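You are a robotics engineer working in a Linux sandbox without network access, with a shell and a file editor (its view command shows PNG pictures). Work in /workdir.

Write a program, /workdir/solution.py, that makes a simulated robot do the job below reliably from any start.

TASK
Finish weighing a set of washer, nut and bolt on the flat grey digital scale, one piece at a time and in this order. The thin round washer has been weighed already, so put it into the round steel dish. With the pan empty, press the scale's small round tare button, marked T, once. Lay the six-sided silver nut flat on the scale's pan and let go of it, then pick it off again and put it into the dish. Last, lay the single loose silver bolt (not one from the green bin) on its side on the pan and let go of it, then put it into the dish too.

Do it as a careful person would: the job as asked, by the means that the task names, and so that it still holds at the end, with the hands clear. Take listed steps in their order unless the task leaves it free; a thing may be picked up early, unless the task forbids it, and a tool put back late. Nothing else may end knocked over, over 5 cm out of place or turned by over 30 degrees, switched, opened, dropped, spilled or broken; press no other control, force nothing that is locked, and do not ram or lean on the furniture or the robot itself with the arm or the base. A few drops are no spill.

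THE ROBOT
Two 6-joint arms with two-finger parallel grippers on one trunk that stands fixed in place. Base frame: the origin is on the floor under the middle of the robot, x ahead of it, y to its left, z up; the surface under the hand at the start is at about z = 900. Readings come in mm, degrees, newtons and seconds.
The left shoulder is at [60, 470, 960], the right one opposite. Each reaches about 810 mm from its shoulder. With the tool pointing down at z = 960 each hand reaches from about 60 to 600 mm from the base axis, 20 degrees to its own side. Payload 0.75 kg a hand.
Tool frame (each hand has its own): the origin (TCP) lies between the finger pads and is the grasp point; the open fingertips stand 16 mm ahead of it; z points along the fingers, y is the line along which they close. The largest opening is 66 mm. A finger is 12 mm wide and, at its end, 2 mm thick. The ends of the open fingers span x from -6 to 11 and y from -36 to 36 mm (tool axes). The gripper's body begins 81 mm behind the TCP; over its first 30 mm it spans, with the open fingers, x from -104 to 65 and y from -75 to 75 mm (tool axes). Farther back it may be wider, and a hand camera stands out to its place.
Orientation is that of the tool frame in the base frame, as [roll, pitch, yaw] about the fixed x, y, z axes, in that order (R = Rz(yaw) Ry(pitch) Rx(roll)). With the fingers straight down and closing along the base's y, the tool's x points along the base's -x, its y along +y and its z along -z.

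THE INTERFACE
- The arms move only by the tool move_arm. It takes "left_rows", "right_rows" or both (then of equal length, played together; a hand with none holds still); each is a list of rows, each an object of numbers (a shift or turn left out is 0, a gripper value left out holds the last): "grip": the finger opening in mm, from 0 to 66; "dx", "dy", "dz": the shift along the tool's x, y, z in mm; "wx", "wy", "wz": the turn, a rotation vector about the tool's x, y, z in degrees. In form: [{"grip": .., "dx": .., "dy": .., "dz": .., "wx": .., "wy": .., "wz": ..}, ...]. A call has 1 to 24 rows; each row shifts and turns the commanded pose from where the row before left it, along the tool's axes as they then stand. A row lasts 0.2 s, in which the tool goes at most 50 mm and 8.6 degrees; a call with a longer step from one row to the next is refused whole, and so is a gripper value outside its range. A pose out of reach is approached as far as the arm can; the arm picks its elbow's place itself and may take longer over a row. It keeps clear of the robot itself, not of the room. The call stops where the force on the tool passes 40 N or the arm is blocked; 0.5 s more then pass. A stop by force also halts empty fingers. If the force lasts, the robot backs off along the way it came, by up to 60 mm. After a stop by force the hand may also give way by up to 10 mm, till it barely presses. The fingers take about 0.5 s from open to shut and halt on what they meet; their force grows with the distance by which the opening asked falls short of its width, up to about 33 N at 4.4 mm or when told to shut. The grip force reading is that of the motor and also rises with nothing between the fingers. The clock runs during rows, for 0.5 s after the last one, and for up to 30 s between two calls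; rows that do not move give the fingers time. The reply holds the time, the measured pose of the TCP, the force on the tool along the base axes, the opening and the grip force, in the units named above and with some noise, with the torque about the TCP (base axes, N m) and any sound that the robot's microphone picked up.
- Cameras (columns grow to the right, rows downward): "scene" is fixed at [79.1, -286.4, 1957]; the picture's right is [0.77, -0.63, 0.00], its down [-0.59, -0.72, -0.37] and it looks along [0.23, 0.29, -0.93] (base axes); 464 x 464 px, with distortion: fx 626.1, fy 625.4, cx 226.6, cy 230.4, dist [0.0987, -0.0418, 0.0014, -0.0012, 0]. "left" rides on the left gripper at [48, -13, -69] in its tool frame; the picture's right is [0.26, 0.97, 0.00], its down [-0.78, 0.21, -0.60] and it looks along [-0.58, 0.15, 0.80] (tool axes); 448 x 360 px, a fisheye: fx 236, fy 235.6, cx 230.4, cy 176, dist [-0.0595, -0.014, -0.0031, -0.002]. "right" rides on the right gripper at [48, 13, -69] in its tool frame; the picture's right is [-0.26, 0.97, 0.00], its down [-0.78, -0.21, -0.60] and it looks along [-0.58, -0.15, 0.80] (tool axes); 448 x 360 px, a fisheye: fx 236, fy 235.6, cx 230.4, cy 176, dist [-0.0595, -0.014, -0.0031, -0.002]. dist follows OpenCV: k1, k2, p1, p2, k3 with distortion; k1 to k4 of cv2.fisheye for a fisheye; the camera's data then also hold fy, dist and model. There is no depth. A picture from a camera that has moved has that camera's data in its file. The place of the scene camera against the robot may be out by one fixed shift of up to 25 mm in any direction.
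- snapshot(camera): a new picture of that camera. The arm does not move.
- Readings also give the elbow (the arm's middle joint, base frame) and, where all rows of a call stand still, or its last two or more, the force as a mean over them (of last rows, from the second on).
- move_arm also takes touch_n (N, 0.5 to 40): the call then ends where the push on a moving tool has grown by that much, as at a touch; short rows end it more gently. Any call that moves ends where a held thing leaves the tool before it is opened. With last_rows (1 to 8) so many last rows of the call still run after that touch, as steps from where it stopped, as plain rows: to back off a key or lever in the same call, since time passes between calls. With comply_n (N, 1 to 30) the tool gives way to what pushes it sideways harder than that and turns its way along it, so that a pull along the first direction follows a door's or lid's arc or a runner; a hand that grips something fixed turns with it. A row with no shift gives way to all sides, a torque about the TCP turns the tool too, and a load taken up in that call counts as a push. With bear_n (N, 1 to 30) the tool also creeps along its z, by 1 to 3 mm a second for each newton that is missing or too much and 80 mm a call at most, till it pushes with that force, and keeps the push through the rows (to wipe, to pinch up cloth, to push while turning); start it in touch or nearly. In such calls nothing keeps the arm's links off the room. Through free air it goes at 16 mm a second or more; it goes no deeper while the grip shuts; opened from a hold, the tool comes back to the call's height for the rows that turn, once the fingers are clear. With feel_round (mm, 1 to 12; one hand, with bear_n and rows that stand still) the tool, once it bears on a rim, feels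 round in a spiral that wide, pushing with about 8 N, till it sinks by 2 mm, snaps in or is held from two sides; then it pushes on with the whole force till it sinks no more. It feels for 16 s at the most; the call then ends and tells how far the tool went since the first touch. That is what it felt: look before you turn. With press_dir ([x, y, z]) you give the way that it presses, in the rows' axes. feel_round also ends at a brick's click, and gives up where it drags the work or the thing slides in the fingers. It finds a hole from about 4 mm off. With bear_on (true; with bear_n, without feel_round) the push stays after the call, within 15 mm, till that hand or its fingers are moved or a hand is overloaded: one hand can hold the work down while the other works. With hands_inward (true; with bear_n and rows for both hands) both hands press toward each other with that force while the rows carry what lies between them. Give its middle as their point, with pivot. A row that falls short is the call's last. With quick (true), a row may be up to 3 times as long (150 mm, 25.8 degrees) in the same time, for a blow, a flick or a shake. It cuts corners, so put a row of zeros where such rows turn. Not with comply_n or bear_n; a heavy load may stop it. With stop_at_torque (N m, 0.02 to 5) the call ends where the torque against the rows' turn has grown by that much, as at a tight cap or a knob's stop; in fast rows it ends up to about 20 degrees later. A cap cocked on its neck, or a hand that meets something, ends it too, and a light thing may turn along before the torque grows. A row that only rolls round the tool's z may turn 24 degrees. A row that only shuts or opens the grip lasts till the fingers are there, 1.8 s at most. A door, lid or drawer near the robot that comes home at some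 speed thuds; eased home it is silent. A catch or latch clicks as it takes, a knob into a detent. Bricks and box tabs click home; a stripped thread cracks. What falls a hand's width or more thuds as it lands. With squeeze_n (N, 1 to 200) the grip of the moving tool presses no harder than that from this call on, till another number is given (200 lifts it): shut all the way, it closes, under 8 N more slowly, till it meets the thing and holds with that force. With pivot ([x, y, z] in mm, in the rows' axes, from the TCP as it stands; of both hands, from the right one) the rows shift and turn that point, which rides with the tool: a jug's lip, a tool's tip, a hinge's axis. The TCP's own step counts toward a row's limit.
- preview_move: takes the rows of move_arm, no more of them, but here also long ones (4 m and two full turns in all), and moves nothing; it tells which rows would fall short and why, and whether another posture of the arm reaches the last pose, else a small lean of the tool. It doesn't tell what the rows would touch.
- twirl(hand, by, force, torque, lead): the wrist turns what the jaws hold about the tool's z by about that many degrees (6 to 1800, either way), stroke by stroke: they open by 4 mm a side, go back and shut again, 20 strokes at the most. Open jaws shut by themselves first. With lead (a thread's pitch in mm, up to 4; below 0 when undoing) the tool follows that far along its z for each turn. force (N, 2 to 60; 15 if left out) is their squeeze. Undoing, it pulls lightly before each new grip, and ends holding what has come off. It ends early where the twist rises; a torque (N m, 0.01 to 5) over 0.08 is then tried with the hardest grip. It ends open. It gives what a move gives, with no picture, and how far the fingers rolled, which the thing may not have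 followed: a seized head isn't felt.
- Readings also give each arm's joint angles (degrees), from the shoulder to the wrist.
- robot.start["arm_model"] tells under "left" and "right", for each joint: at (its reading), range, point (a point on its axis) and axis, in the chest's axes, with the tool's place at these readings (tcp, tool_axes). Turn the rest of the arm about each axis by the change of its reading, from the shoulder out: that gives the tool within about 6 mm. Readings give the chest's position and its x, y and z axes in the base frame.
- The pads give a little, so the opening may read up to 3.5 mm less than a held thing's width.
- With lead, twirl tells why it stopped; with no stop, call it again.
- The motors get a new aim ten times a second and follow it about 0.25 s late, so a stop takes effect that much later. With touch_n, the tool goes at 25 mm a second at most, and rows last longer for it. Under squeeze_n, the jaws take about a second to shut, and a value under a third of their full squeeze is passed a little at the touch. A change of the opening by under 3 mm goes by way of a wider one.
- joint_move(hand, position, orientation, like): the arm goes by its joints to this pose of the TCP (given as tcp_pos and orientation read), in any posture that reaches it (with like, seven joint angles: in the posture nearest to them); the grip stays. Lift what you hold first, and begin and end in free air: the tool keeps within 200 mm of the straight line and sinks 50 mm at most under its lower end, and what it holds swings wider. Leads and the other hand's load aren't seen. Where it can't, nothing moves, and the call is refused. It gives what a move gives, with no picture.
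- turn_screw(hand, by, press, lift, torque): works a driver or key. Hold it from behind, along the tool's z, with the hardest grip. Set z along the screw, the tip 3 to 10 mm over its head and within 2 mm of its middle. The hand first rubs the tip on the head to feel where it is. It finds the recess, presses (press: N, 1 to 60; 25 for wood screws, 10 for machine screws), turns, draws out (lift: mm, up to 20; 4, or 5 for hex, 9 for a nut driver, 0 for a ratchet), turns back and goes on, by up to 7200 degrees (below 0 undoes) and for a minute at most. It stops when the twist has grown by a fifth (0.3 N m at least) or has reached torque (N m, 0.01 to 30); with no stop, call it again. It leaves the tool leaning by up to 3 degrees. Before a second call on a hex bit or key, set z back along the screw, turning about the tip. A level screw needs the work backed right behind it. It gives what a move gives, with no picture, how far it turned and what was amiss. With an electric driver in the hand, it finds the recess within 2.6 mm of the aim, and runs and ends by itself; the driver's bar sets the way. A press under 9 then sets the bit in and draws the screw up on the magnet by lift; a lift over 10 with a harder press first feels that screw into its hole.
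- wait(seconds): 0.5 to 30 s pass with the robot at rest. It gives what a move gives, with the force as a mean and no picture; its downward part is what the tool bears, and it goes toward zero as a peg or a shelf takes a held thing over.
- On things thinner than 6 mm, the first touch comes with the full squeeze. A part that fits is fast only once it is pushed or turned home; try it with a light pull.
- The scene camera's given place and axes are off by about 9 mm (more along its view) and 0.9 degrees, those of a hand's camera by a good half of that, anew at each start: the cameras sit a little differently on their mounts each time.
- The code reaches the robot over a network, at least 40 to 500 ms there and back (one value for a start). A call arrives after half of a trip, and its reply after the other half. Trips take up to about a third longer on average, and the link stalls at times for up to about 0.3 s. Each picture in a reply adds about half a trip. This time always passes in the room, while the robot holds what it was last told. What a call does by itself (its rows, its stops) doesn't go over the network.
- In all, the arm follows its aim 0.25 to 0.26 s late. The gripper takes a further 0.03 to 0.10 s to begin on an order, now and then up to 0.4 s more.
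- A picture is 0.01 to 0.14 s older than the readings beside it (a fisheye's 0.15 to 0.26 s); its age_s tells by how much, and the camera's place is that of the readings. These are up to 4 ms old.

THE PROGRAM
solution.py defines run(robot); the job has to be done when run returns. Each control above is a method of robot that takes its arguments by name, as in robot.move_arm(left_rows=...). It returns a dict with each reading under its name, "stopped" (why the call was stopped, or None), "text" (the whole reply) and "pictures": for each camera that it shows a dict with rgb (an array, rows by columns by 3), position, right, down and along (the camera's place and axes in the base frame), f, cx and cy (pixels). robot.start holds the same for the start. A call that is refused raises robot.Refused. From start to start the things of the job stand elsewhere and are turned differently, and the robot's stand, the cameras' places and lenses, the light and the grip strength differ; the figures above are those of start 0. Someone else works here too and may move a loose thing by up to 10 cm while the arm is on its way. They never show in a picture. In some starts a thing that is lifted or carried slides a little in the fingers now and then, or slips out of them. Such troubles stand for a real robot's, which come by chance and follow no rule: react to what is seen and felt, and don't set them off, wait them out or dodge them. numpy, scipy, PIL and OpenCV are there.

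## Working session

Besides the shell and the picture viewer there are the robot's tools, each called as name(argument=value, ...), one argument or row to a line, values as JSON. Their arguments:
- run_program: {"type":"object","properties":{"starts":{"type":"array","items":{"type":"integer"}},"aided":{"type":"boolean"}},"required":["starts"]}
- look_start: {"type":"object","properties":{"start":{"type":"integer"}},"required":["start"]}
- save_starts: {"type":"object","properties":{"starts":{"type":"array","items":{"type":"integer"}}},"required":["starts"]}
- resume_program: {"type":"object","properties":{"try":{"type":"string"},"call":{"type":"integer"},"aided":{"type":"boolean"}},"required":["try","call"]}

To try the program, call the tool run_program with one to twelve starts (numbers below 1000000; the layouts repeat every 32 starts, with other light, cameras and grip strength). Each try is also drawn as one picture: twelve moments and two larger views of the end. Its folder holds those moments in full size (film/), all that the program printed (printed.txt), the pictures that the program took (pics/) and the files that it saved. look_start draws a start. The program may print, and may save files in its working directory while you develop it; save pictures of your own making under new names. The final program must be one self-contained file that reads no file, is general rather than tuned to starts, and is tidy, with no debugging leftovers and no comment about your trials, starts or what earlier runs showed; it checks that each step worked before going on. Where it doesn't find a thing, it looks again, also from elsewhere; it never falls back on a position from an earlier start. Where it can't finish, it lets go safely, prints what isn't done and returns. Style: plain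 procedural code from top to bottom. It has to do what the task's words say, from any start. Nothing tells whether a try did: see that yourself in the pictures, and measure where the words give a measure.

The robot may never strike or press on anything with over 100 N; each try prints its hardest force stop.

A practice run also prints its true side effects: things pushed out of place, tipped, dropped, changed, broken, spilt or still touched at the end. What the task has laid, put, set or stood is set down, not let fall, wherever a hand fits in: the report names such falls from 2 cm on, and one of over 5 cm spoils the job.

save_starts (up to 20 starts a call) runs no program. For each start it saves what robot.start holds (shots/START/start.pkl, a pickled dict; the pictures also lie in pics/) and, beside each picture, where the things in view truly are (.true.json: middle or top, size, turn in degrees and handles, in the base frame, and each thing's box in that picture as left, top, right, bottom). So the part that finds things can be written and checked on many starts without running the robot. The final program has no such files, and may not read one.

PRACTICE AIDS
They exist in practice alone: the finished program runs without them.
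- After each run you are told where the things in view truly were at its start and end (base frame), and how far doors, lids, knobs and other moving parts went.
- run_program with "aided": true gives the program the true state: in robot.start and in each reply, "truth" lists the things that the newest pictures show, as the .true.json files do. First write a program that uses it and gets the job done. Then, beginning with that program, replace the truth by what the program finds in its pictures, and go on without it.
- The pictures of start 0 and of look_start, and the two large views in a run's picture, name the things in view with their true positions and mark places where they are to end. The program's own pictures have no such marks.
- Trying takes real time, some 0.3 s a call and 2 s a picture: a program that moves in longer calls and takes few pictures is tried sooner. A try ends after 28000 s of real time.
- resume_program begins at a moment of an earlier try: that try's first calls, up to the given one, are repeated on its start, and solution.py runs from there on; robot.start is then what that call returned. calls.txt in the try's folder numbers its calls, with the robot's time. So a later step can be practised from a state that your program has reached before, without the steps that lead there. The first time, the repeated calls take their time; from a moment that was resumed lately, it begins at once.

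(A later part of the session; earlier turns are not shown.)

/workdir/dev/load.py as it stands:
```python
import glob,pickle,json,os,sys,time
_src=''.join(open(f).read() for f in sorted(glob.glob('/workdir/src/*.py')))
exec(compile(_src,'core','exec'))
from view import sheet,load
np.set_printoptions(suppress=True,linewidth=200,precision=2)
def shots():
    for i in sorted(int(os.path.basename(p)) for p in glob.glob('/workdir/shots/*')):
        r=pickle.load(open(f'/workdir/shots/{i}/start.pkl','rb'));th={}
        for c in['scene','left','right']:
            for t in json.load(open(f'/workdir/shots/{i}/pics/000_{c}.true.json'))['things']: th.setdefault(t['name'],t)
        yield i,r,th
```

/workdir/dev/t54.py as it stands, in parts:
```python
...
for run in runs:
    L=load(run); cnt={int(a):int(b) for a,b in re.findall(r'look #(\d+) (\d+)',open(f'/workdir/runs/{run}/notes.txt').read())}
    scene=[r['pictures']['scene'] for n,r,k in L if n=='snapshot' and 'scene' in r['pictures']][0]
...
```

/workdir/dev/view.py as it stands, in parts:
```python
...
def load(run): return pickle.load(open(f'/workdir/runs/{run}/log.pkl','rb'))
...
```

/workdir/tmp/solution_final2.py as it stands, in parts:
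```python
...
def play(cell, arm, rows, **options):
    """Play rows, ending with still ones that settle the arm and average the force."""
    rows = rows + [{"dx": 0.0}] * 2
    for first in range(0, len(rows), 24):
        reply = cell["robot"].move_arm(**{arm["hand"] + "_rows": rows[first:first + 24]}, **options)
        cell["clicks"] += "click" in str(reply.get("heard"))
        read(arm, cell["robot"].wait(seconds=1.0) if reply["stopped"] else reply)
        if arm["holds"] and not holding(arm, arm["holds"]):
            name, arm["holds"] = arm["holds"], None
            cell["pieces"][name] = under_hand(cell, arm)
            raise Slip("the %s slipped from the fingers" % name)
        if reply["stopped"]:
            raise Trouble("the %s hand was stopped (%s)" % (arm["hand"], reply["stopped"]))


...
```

View /workdir/tmp/a.png

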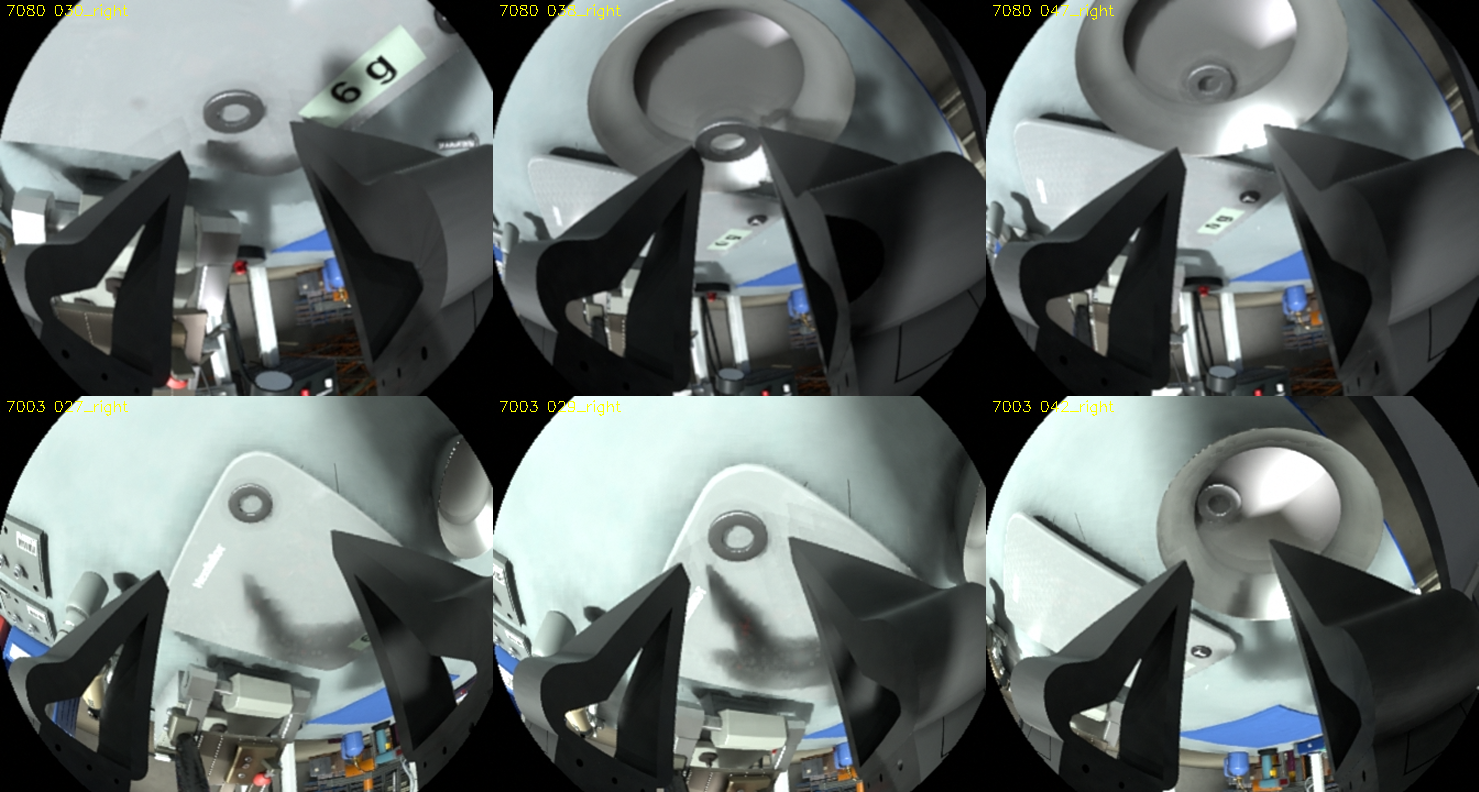

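```bash
cd /workdir && grep -H "SLIP" runs/0[12]*/notes.txt runs/03*/notes.txt | sed 's/runs\///; s/\/notes.txt//; s/ slipped from the fingers//' | tail -70; ls runs/*/log.pkl | wc -l; cat dev/data.py | head -40
```

```text
011_start2: 222.1 SLIP approach_pan the bolt
012_start77:  45.0 SLIP approach_dish the washer
013_start75: 218.5 SLIP pick_up bolt the bolt
014_start106: 360.3 SLIP approach_dish the bolt
014_start99:  81.6 SLIP approach_dish the washer
017_start106:  75.2 SLIP pick_up washer the washer
017_start106: 208.3 SLIP pick_up bolt the bolt
017_start106: 264.9 SLIP approach_dish the bolt
017_start97:  69.3 SLIP approach_dish the washer
017_start97:  99.3 SLIP approach_dish the washer
018_start97: 212.3 SLIP pick_up bolt the bolt
019_start163:  75.9 SLIP approach_dish the washer
019_start164:  76.5 SLIP lay_down the washer
019_start164: 204.3 SLIP approach_pan the bolt
019_start168:  73.8 SLIP approach_dish the washer
024_start147: 262.2 SLIP approach_dish the bolt
025_start147: 148.4 SLIP approach_pan the nut
025_start226: 250.4 SLIP approach_pan the bolt
025_start226: 329.8 SLIP approach_dish the bolt
025_start240: 245.9 SLIP approach_pan the bolt
025_start242:  74.8 SLIP approach_dish the washer
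025_start244: 230.8 SLIP pick_up bolt the bolt
030_start5027: 131.4 SLIP pick_up nut the nut
030_start5040: 229.9 SLIP approach_dish the bolt
030_start5079: 138.3 SLIP pick_up washer the washer
030_start5079: 160.0 SLIP pick_up washer the washer
030_start5079: 182.6 SLIP pick_up washer the washer
030_start5079: 205.9 SLIP pick_up washer the washer
030_start5079: 230.4 SLIP pick_up washer the washer
030_start5079: 253.8 SLIP pick_up washer the washer
030_start5079: 277.3 SLIP pick_up washer the washer
030_start5131:  88.4 SLIP approach_dish the washer
031_start5053: 187.6 SLIP pick_up bolt the bolt
031_start6002: 234.2 SLIP approach_pan the bolt
103
from load import *
def tpose(t): return np.r_[t['centre'][:2],t['foot_top_z'][0],t['yaw']].astype(float)
def frames(pattern='0[0-9][0-9]_*',first=9):
    """yield dict(run,n,tag,cam,rgb,view,cell,truth,arm) for each logged snapshot"""
    for run in sorted(glob.glob('/workdir/runs/'+pattern)):
        run=os.path.basename(run)
        if int(run[:3])<first or not os.path.exists(f'/workdir/runs/{run}/log.pkl'): continue
        L=load(run); th={}
        for j,(name,r,k) in enumerate(L):
            for t in r.get('truth') or []: th[t['name']]=t
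            if name!='snapshot' or 'nut' not in th or 'bolt' not in th: continue
            (cam,p),=r['pictures'].items(); st=k['state']
            S=tpose(th['digital scale']) if 'digital scale' in th else None
            cell=dict(scale=np.r_[S[:2],wrap(S[3]-180)],dish=tpose(th['steel parts dish'])[:3],pieces={n:tpose(th[n]) for n in PIECES})
            if cam=='scene':
                v=make_view(p,*camera_pose(p)); arm=None
                s,seen=seek_scale(v,cell['scale'],60,np.arange(-4,5,4)); v,seen,e=fit_scale(v,seen,[8,.4,30,10],(5,3,2))
                R=turn(2,cell['scale'][2]-seen[2]); v.update(place=R@(v['place']-on_scale(seen,0*UP))+on_scale(cell['scale'],0*UP),axes=R@v['axes'])
            else:
                arm=dict(st['arms'][cam])
                if not arm['error'].any(): continue
                if k['tag'].startswith('calibrate'): continue
                v=make_view(p,**hand_camera(arm,arm['q'])); mask_fingers(arm,v)
            yield dict(run=run,n=k['n'],tag=k['tag'],cam=cam,rgb=p['rgb'],view=v,cell=cell,truth=dict(th),arm=arm)
def crop(f,point,mm,size=200):
    v=f['view'];uv=project(v,point);half=mm*v['lens']['f']/np.linalg.norm(point-v['place'])
    s=size/(2*half);M=np.array([[s,0,size/2-s*uv[0]],[0,s,size/2-s*uv[1]]])
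    return cv2.warpAffine(f['rgb'],M,(size,size),flags=cv2.INTER_CUBIC),(lambda P:(project(v,P)@M[:,:2].T+M[:,2]))
def label(im,t): cv2.putText(im,t,(2,12),0,0.42,(255,255,0),1); return im
```

```bash
cd /workdir/dev && cat > slips.py <<'E'
from data import *
import sys
for run,piece in (('019_start163','washer'),('019_start164','washer'),('019_start168','washer'),('025_start242','washer'),('030_start5131','washer'),('031_start6020','washer'),('031_start6029','washer')):
    L=load(run); print('==',run)
    on=False
    for name,r,k in L:
        a=k['args']
        if a.get('squeeze_n')==10 and not on: on=True
        if on:
            h='left' if 'left_rows' in a else 'right' if 'right_rows' in a else h
            rows=a.get(h+'_rows',[])
            print(k['n'],name,k['tag'],'t %.1f'%r['time'],'open',r.get(h+'_opening'),'F',r.get(h+'_finger_force'),'rows',len(rows),'goal',np.round(k.get('goal',[0]),0),(r.get('stopped') or '')[:60])
            if name=='wait': break
E
python slips.py
```

```text
== 019_start163
25 move_arm pick_up washer t 68.3 open 22.9 F 10.3 rows 3 goal [0] 
26 move_arm pick_up washer t 69.6 open 22.3 F 24.9 rows 3 goal [0] 
27 move_arm pick_up washer t 71.3 open 22.3 F 24.9 rows 5 goal [ 467. -116.  938.   60.   15.] 
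28 move_arm approach_dish t 74.2 open 0.4 F 20.6 rows 17 goal [0] stopped in row 11 (right hand): the held thing left the tool
29 wait approach_dish t 75.9 open 0.4 F 19.9 rows 0 goal [0] 
== 019_start164
25 move_arm pick_up washer t 65.7 open 22.8 F 8.4 rows 3 goal [0] 
26 move_arm pick_up washer t 66.9 open 22.4 F 21.7 rows 3 goal [0] 
27 move_arm pick_up washer t 68.5 open 22.4 F 22.0 rows 5 goal [469. -92. 938.  45.  15.] 
28 move_arm approach_dish t 72.3 open 22.4 F 21.7 rows 15 goal [326. -79. 942.  60.  15.] Traceback (most recent call last):
  File "/workdir/dev/slips.py", line 12, in <module>
    print(k['n'],name,k['tag'],'t %.1f'%r['time'],'open',r.get(h+'_opening'),'F',r.get(h+'_finger_force'),'rows',len(rows),'goal',np.round(k.get('goal',[0]),0),(r.get('stopped') or '')[:60])
                                        ~^^^^^^^^
KeyError: 'time'
```

```bash
cd /workdir/dev && sed -i "s/r\['time'\]/r.get('time',0)/" slips.py && python slips.py | grep -v snapshot | cut -c1-170
```

```text
== 019_start163
25 move_arm pick_up washer t 68.3 open 22.9 F 10.3 rows 3 goal [0] 
26 move_arm pick_up washer t 69.6 open 22.3 F 24.9 rows 3 goal [0] 
27 move_arm pick_up washer t 71.3 open 22.3 F 24.9 rows 5 goal [ 467. -116.  938.   60.   15.] 
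28 move_arm approach_dish t 74.2 open 0.4 F 20.6 rows 17 goal [0] stopped in row 11 (right hand): the held thing left the tool
29 wait approach_dish t 75.9 open 0.4 F 19.9 rows 0 goal [0] 
== 019_start164
25 move_arm pick_up washer t 65.7 open 22.8 F 8.4 rows 3 goal [0] 
26 move_arm pick_up washer t 66.9 open 22.4 F 21.7 rows 3 goal [0] 
27 move_arm pick_up washer t 68.5 open 22.4 F 22.0 rows 5 goal [469. -92. 938.  45.  15.] 
28 move_arm approach_dish t 72.3 open 22.4 F 21.7 rows 15 goal [326. -79. 942.  60.  15.] 
30 move_arm lay_down t 74.9 open 0.2 F 5.2 rows 6 goal [0] stopped in row 6 (right hand): the held thing left the tool;
31 wait lay_down t 76.5 open 0.2 F 4.7 rows 0 goal [0] 
== 019_start168
25 move_arm pick_up washer t 65.9 open 22.7 F 8.0 rows 3 goal [0] 
26 move_arm pick_up washer t 67.2 open 22.2 F 21.8 rows 3 goal [0] 
27 move_arm pick_up washer t 68.9 open 22.2 F 21.7 rows 5 goal [510. -31. 938.  45.  30.] 
28 move_arm approach_dish t 72.1 open 0.0 F 0.0 rows 20 goal [0] stopped in row 12 (right hand): the held thing left the tool
29 wait approach_dish t 73.8 open 0.0 F 0.1 rows 0 goal [0] 
== 025_start242
25 move_arm pick_up washer t 67.0 open 23.4 F 8.2 rows 3 goal [0] 
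26 move_arm pick_up washer t 68.3 open 22.9 F 21.2 rows 3 goal [0] 
27 move_arm pick_up washer t 70.0 open 22.9 F 22.2 rows 5 goal [459. -34. 938.  30.  30.] 
28 move_arm approach_dish t 73.2 open 0.0 F 16.9 rows 18 goal [0] stopped in row 12 (right hand): the held thing left the tool
29 wait approach_dish t 74.8 open 0.0 F 17.1 rows 0 goal [0] 
== 030_start5131
26 move_arm pick_up washer t 80.6 open 22.9 F 8.9 rows 3 goal [0] 
27 move_arm pick_up washer t 81.9 open 22.4 F 21.3 rows 3 goal [0] 
28 move_arm pick_up washer t 83.6 open 22.4 F 21.7 rows 5 goal [456. -47. 938.  45.  25.] 
29 move_arm approach_dish t 86.8 open 0.1 F 25.4 rows 16 goal [0] stopped in row 12 (right hand): the held thing left the tool
30 wait approach_dish t 88.4 open 0.1 F 26.2 rows 0 goal [0] 
== 031_start6020
26 move_arm pick_up washer t 68.5 open 22.6 F 8.5 rows 3 goal [0] 
27 move_arm pick_up washer t 69.8 open 22.5 F 22.4 rows 3 goal [0] 
28 move_arm pick_up washer t 71.5 open 22.5 F 22.0 rows 5 goal [439. -83. 938.  45.  15.] 
29 move_arm approach_dish t 75.3 open 22.5 F 21.8 rows 15 goal [297. -70. 942.  60.  15.] 
31 move_arm lay_down t 77.5 open 22.5 F 21.6 rows 4 goal [290. -79. 942.  60.  15.] 
32 move_arm lay_down t 79.8 open 22.5 F 22.2 rows 8 goal [290. -79. 913.  60.  15.] 
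33 move_arm lay_down t 81.5 open 22.5 F 21.4 rows 5 goal [290. -79. 906.  60.  15.] 
34 move_arm lay_down t 83.0 open 34.3 F 0.0 rows 3 goal [0] 
35 move_arm lay_down t 85.3 open 34.3 F 0.0 rows 8 goal [286. -87. 959.  60.  15.] 
36 wait move_piece washer dish t 86.5 open 34.3 F 0.1 rows 0 goal [0] 
== 031_start6029
25 move_arm pick_up washer t 68.7 open 22.9 F 8.7 rows 3 goal [0] 
26 move_arm pick_up washer t 70.0 open 22.1 F 22.1 rows 3 goal [0] 
27 move_arm pick_up washer t 71.8 open 22.1 F 22.0 rows 5 goal [541. -96. 938.  30.  20.] 
28 move_arm approach_dish t 76.5 open 22.1 F 22.0 rows 19 goal [381.  22. 943.  60.  15.] 
30 move_arm lay_down t 78.5 open 22.1 F 22.1 rows 3 goal [374.  10. 943.  60.  15.] 
31 move_arm lay_down t 80.6 open 22.1 F 21.6 rows 7 goal [374.  10. 914.  60.  15.] 
32 move_arm lay_down t 82.3 open 22.1 F 21.7 rows 5 goal [374.  10. 908.  60.  15.] 
33 move_arm lay_down t 83.7 open 34.3 F 0.0 rows 3 goal [0] 
34 move_arm lay_down t 86.0 open 34.3 F 0.1 rows 8 goal [371.   3. 959.  60.  16.] 
35 wait move_piece washer dish t 87.2 open 34.3 F 0.0 rows 0 goal [0] 
```

```bash
cd /workdir/dev && cat weigh.py; python weigh.py 032; cat ../runs/032_start70*/printed.txt | sort | uniq -c
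```

```text
# weigh.py prefix : the pictures taken after each 2 s wait (piece on the pan)
import cv2,numpy as np,glob,sys,os
ims=[]
for r in sorted(glob.glob('/workdir/runs/%s_*'%sys.argv[1])):
    L=[l.split() for l in open(r+'/calls.txt') if l[0].isdigit()]
    pics=sorted(p for p in glob.glob(r+'/pics/*.png') if not os.path.basename(p).startswith('000'))
    snaps=[i for i,l in enumerate(L) if l[3]=='snapshot']
    assert len(snaps)==len(pics),(r,len(snaps),len(pics))
    for i,p in zip(snaps,pics):
        if L[i-1][3]=='wait' and float(L[i-1][1])-float(L[i-2][1])>1.9:
            im=cv2.imread(p)[:250,40:410].copy();cv2.putText(im,r.split('_')[-1]+' '+L[i][1],(2,12),0,0.45,(0,255,255),1);ims.append(im)
while len(ims)%4: ims.append(0*ims[0])
cv2.imwrite('/workdir/tmp/a.png',np.vstack([np.hstack(ims[i:i+4]) for i in range(0,len(ims),4)]))
print(len(ims))
28
     12 Done: the washer, the nut and the bolt lie in the dish.
```

View /workdir/tmp/a.png

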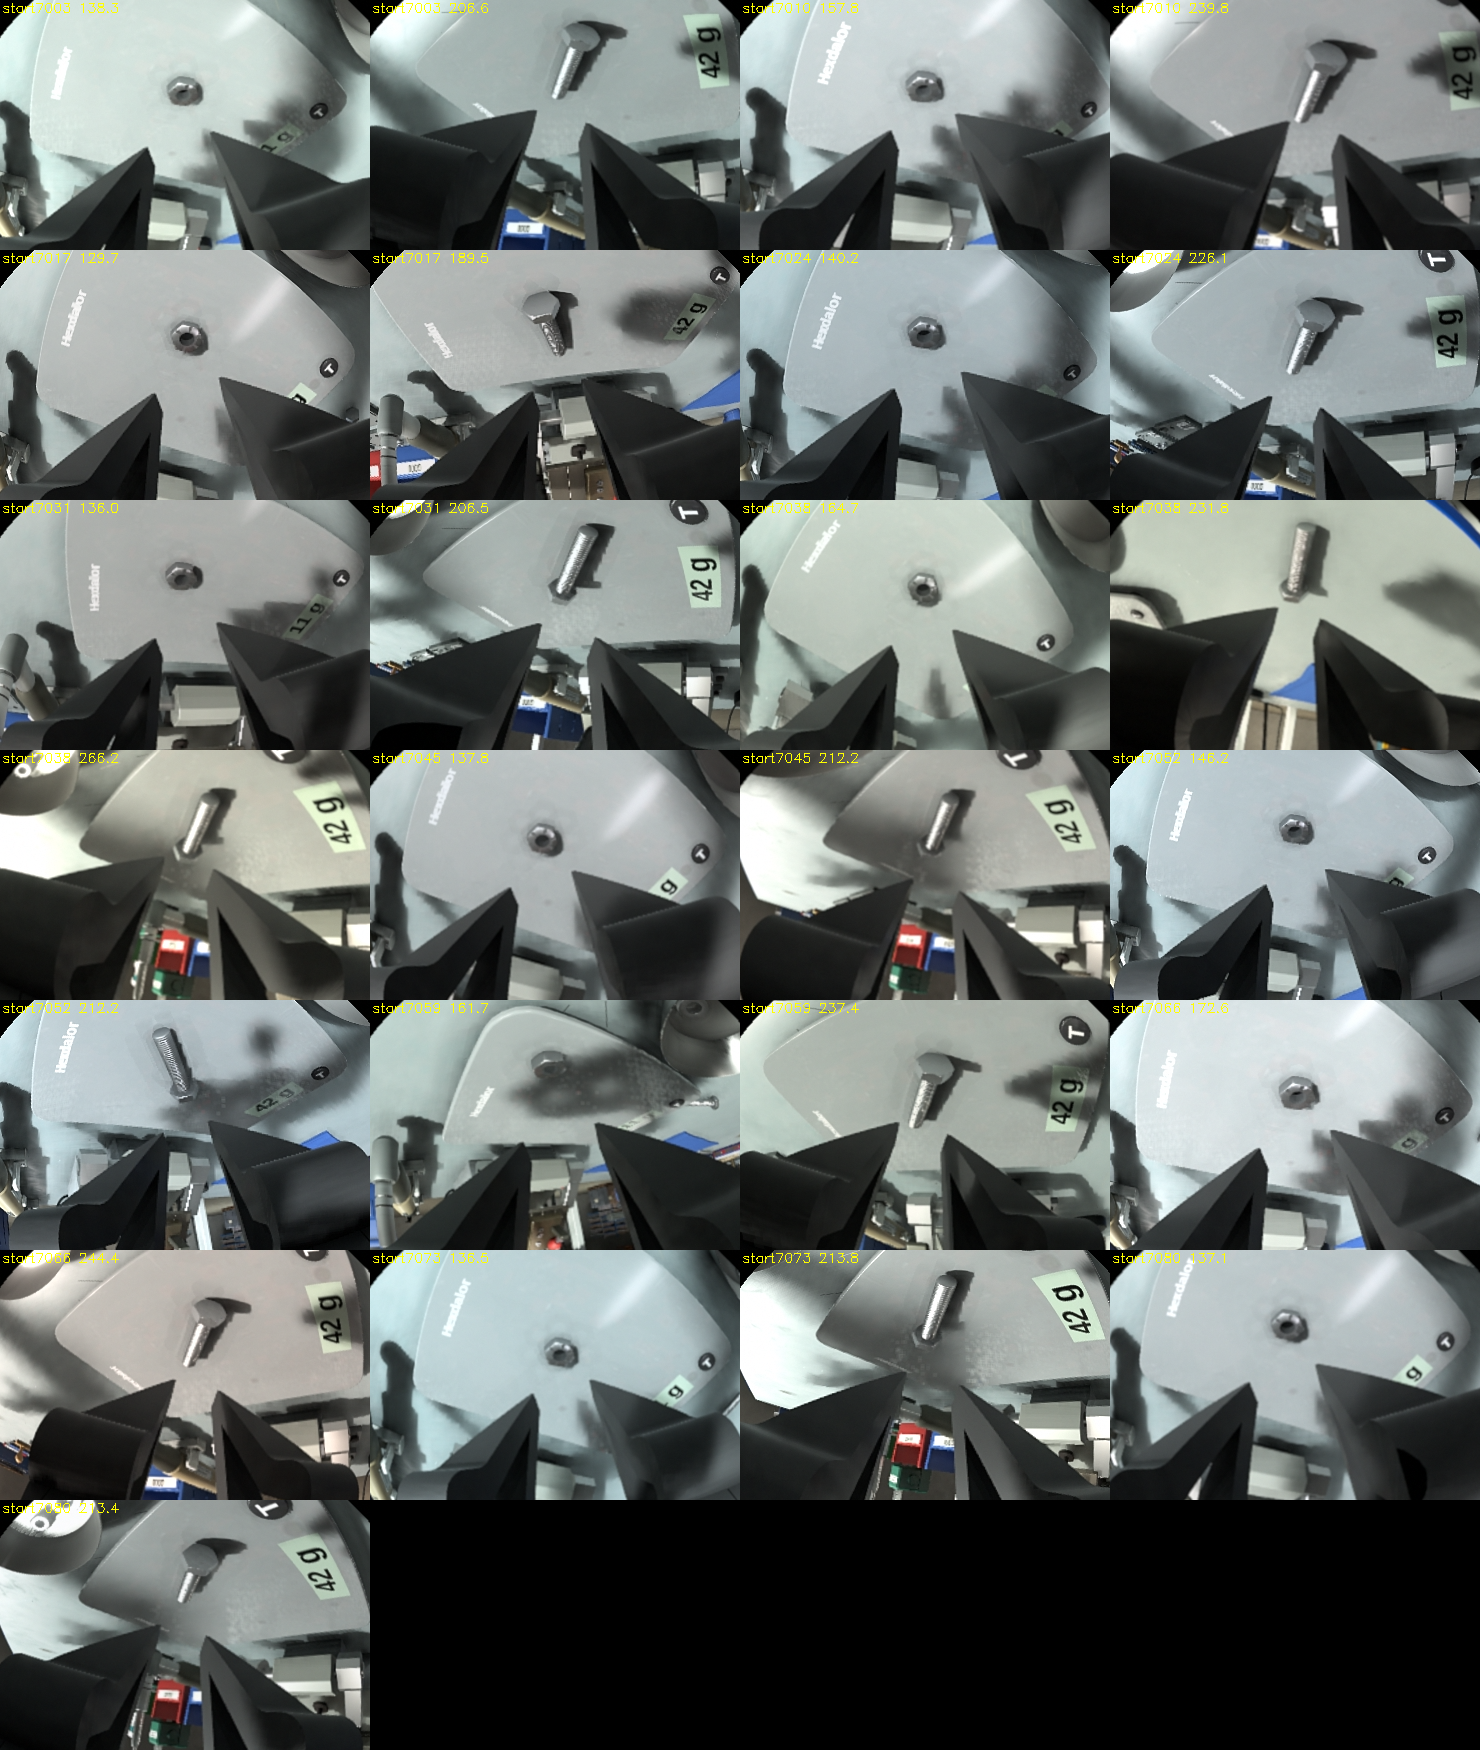

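```bash
cd /workdir && python - <<'E'
import cv2,numpy as np,glob,os
ims=[]
for r in sorted(glob.glob('runs/032_*')):
    L=[l.split() for l in open(r+'/calls.txt') if l[0].isdigit()]
    pics=sorted(p for p in glob.glob(r+'/pics/*.png') if not os.path.basename(p).startswith('000'))
    snaps=[i for i,l in enumerate(L) if l[3]=='snapshot']; P=dict(zip(snaps,pics))
    waits=[i for i,l in enumerate(L) if l[3]=='wait' and L[i+1][3]=='snapshot']
    seg=[i for i in snaps if waits[0]+1<i<waits[1]]
    print(r[-4:],''.join('S' if l[3]=='snapshot' else 'm' for l in L[waits[0]+2:waits[1]]))
    for i in seg[:4] if False else [seg[0],seg[1]]:
        im=cv2.resize(cv2.imread(P[i])[:290,20:430],None,fx=.72,fy=.72,interpolation=cv2.INTER_AREA);cv2.putText(im,r[-4:]+' '+L[i][1],(2,12),0,0.45,(0,255,255),1);ims.append(im)
    if r.endswith('7003'): extra=[P[i] for i in snaps if 108<i<114][:1]
im=cv2.resize(cv2.imread(extra[0])[:290,20:430],None,fx=.72,fy=.72,interpolation=cv2.INTER_AREA);cv2.putText(im,'7003 after 2nd stop',(2,12),0,0.45,(0,255,255),1);ims.append(im)
while len(ims)%6: ims.append(0*ims[0])
cv2.imwrite('tmp/a.png',np.vstack([np.hstack(ims[i:i+6]) for i in range(0,len(ims),6)]))
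end={7003:((308,44),(319,15),(326,41),(298,53)),7010:((304,49),(324,30),(321,53),(291,48)),7017:((325,-100),(341,-84),(337,-113),(307,-101)),7024:((318,-39),(305,-63),(330,-55),(321,-20)),7031:((359,-89),(376,-71),(378,-94),(354,-92)),7038:((312,-96),(296,-121),(323,-115),(314,-83)),7045:((323,-44),(311,-68),(332,-63),(321,-40)),7052:((375,-103),(363,-128),(387,-123),(370,-92)),7059:((425,100),(444,83),(425,103),(406,94)),7066:((306,-38),(326,-19),(323,-46),(293,-43)),7073:((305,-52),(325,-33),(322,-59),(287,-53)),7080:((325,-100),(347,-88),(336,-110),(308,-91))}
print('farthest from dish middle:',max(np.linalg.norm(np.subtract(v[1:],v[0]),axis=1).max() for v in end.values()).round(1))
E
md5sum solution.py runs/032_start7080/solution.py
```

```text
7003 mmmmSmSmmmmSmSmmSmmmmmSmmmm
7010 mSmSmmmmSmSmmSmmmmmSmmmm
7017 mSmSmmmmmSmSmmmmmSmmmm
7024 mmSmSmmmmSmSmmmmmSmmmm
7031 mmmSmSmmmmSmSmmmmmSmmmm
7038 mSmSmmmSmSmSmmmmmSmmmm
7045 mSmSmmmmSmSmmmSmmmmmSmmmm
7052 mSmSmmmSmSmSmSmSmmSmmmmmmSmmmm
7059 mSmSmmmmmSmSmSmmmmmSmmmmm
7066 mmmSmSmmmmSmSmSmmmmmSmmmmm
7073 mSmSmmmSmSmSmmmmmSmmmm
7080 mSmSmmmSmSmmmmmSmmmmm
farthest from dish middle: 31.0
9faff10ddd834c092ecec63888c507f2  solution.py
9faff10ddd834c092ecec63888c507f2  runs/032_start7080/solution.py
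```

View /workdir/tmp/a.png

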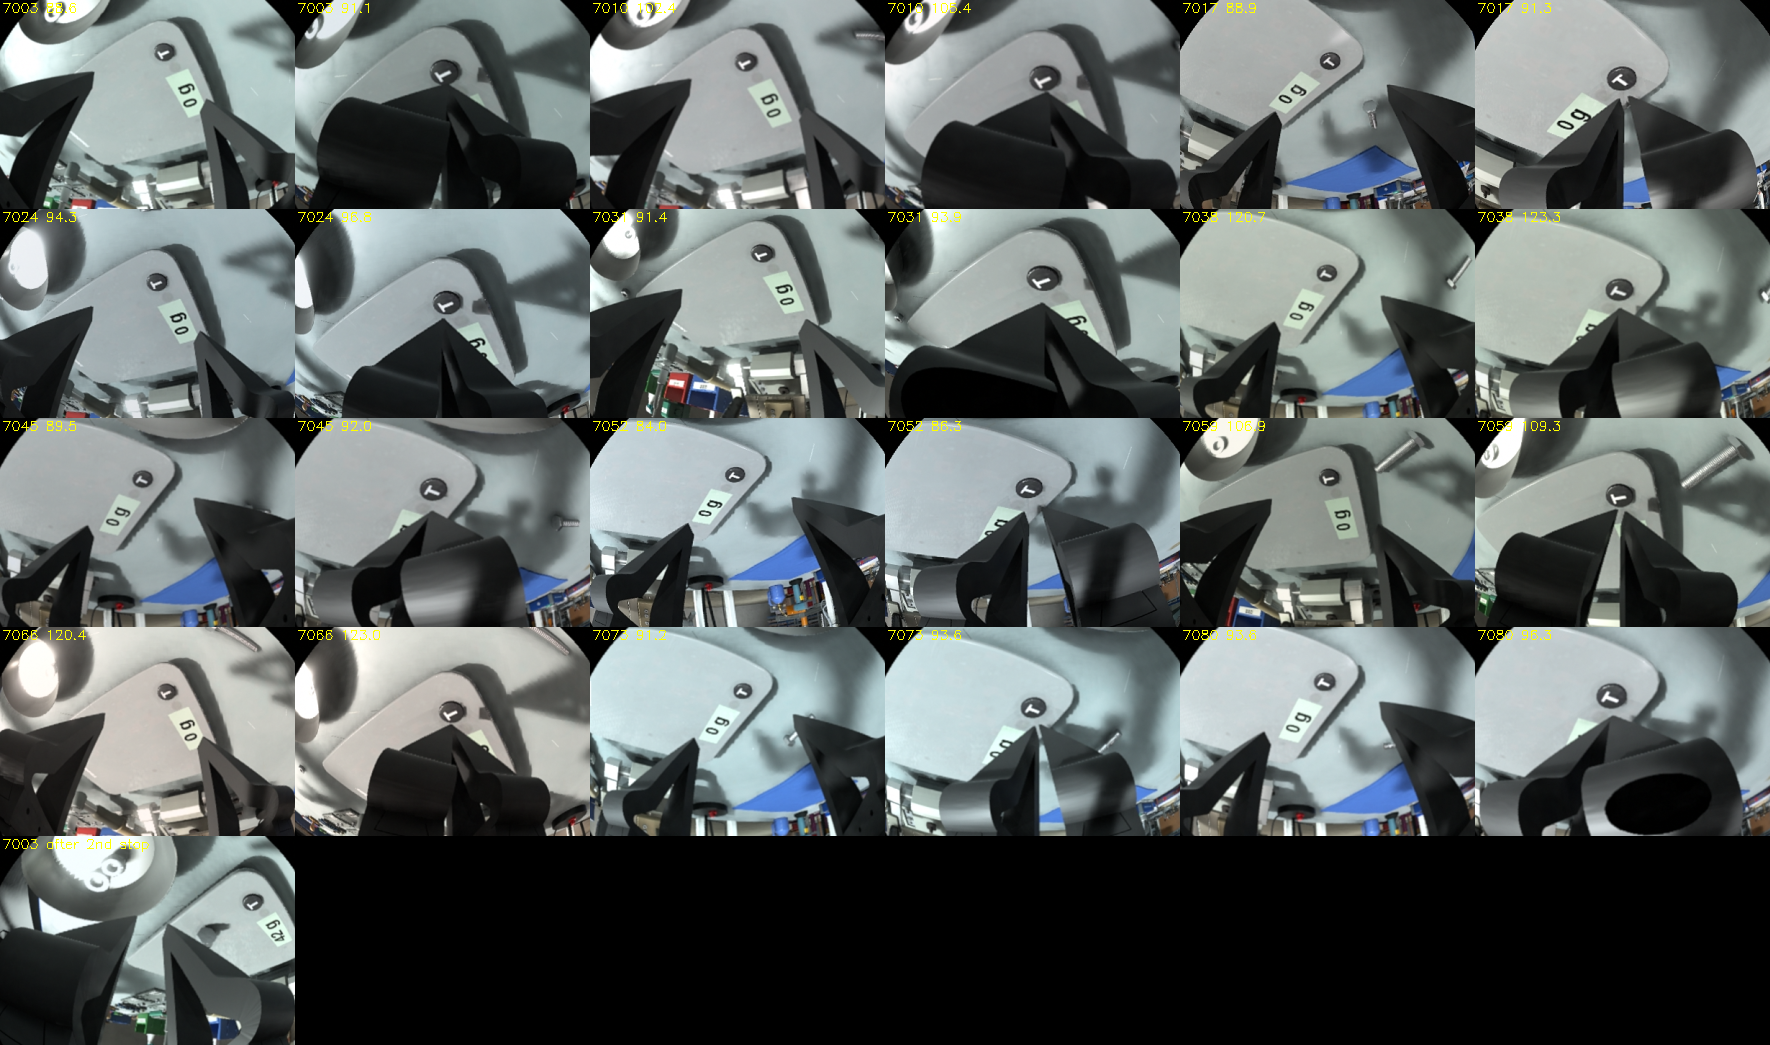

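```bash
cd /workdir && python - <<'E'
import cv2,numpy as np,glob,os
ims=[]
for r in sorted(glob.glob('runs/032_*')):
    L=[l.split() for l in open(r+'/calls.txt') if l[0].isdigit()]
    pics=sorted(p for p in glob.glob(r+'/pics/*.png') if not os.path.basename(p).startswith('000'))
    snaps=[i for i,l in enumerate(L) if l[3]=='snapshot']; P=dict(zip(snaps,pics))
    waits=[i for i,l in enumerate(L) if l[3]=='wait' and L[i+1][3]=='snapshot']
    i=[i for i in snaps if waits[0]+1<i<waits[1]][2]
    im=cv2.resize(cv2.imread(P[i])[:290,20:430],None,fx=.72,fy=.72,interpolation=cv2.INTER_AREA);cv2.putText(im,r[-4:]+' '+L[i][1],(2,12),0,0.45,(0,255,255),1);ims.append(im)
cv2.imwrite('tmp/a.png',np.vstack([np.hstack(ims[i:i+4]) for i in range(0,len(ims),4)]))
E
```

```text
(no output)
```

View /workdir/tmp/a.png

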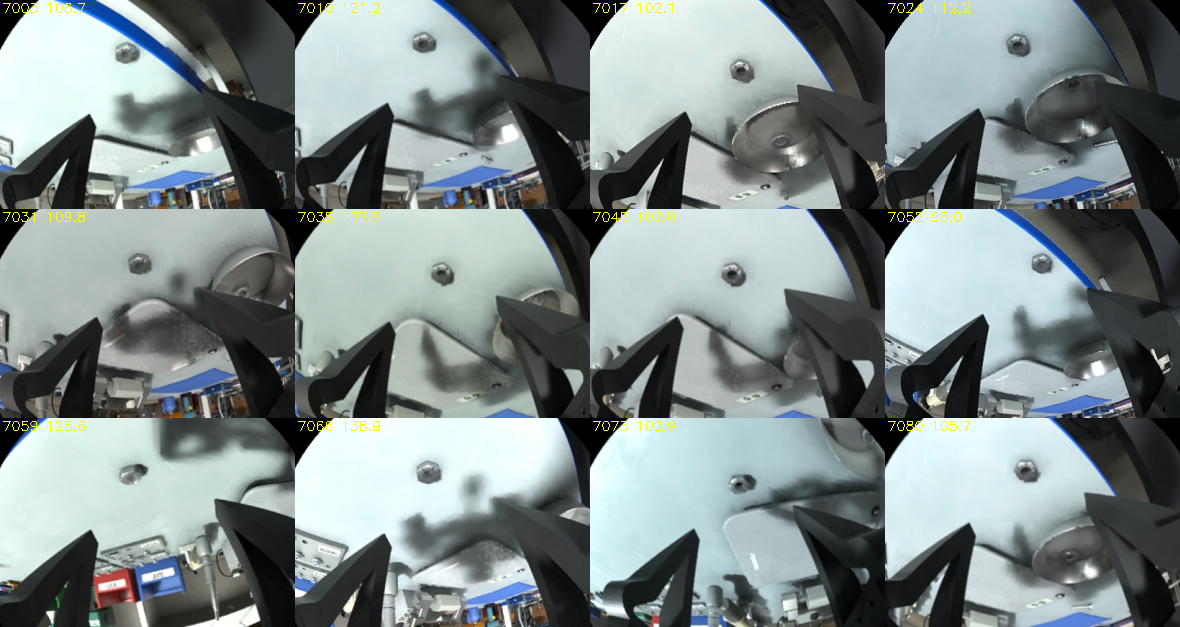

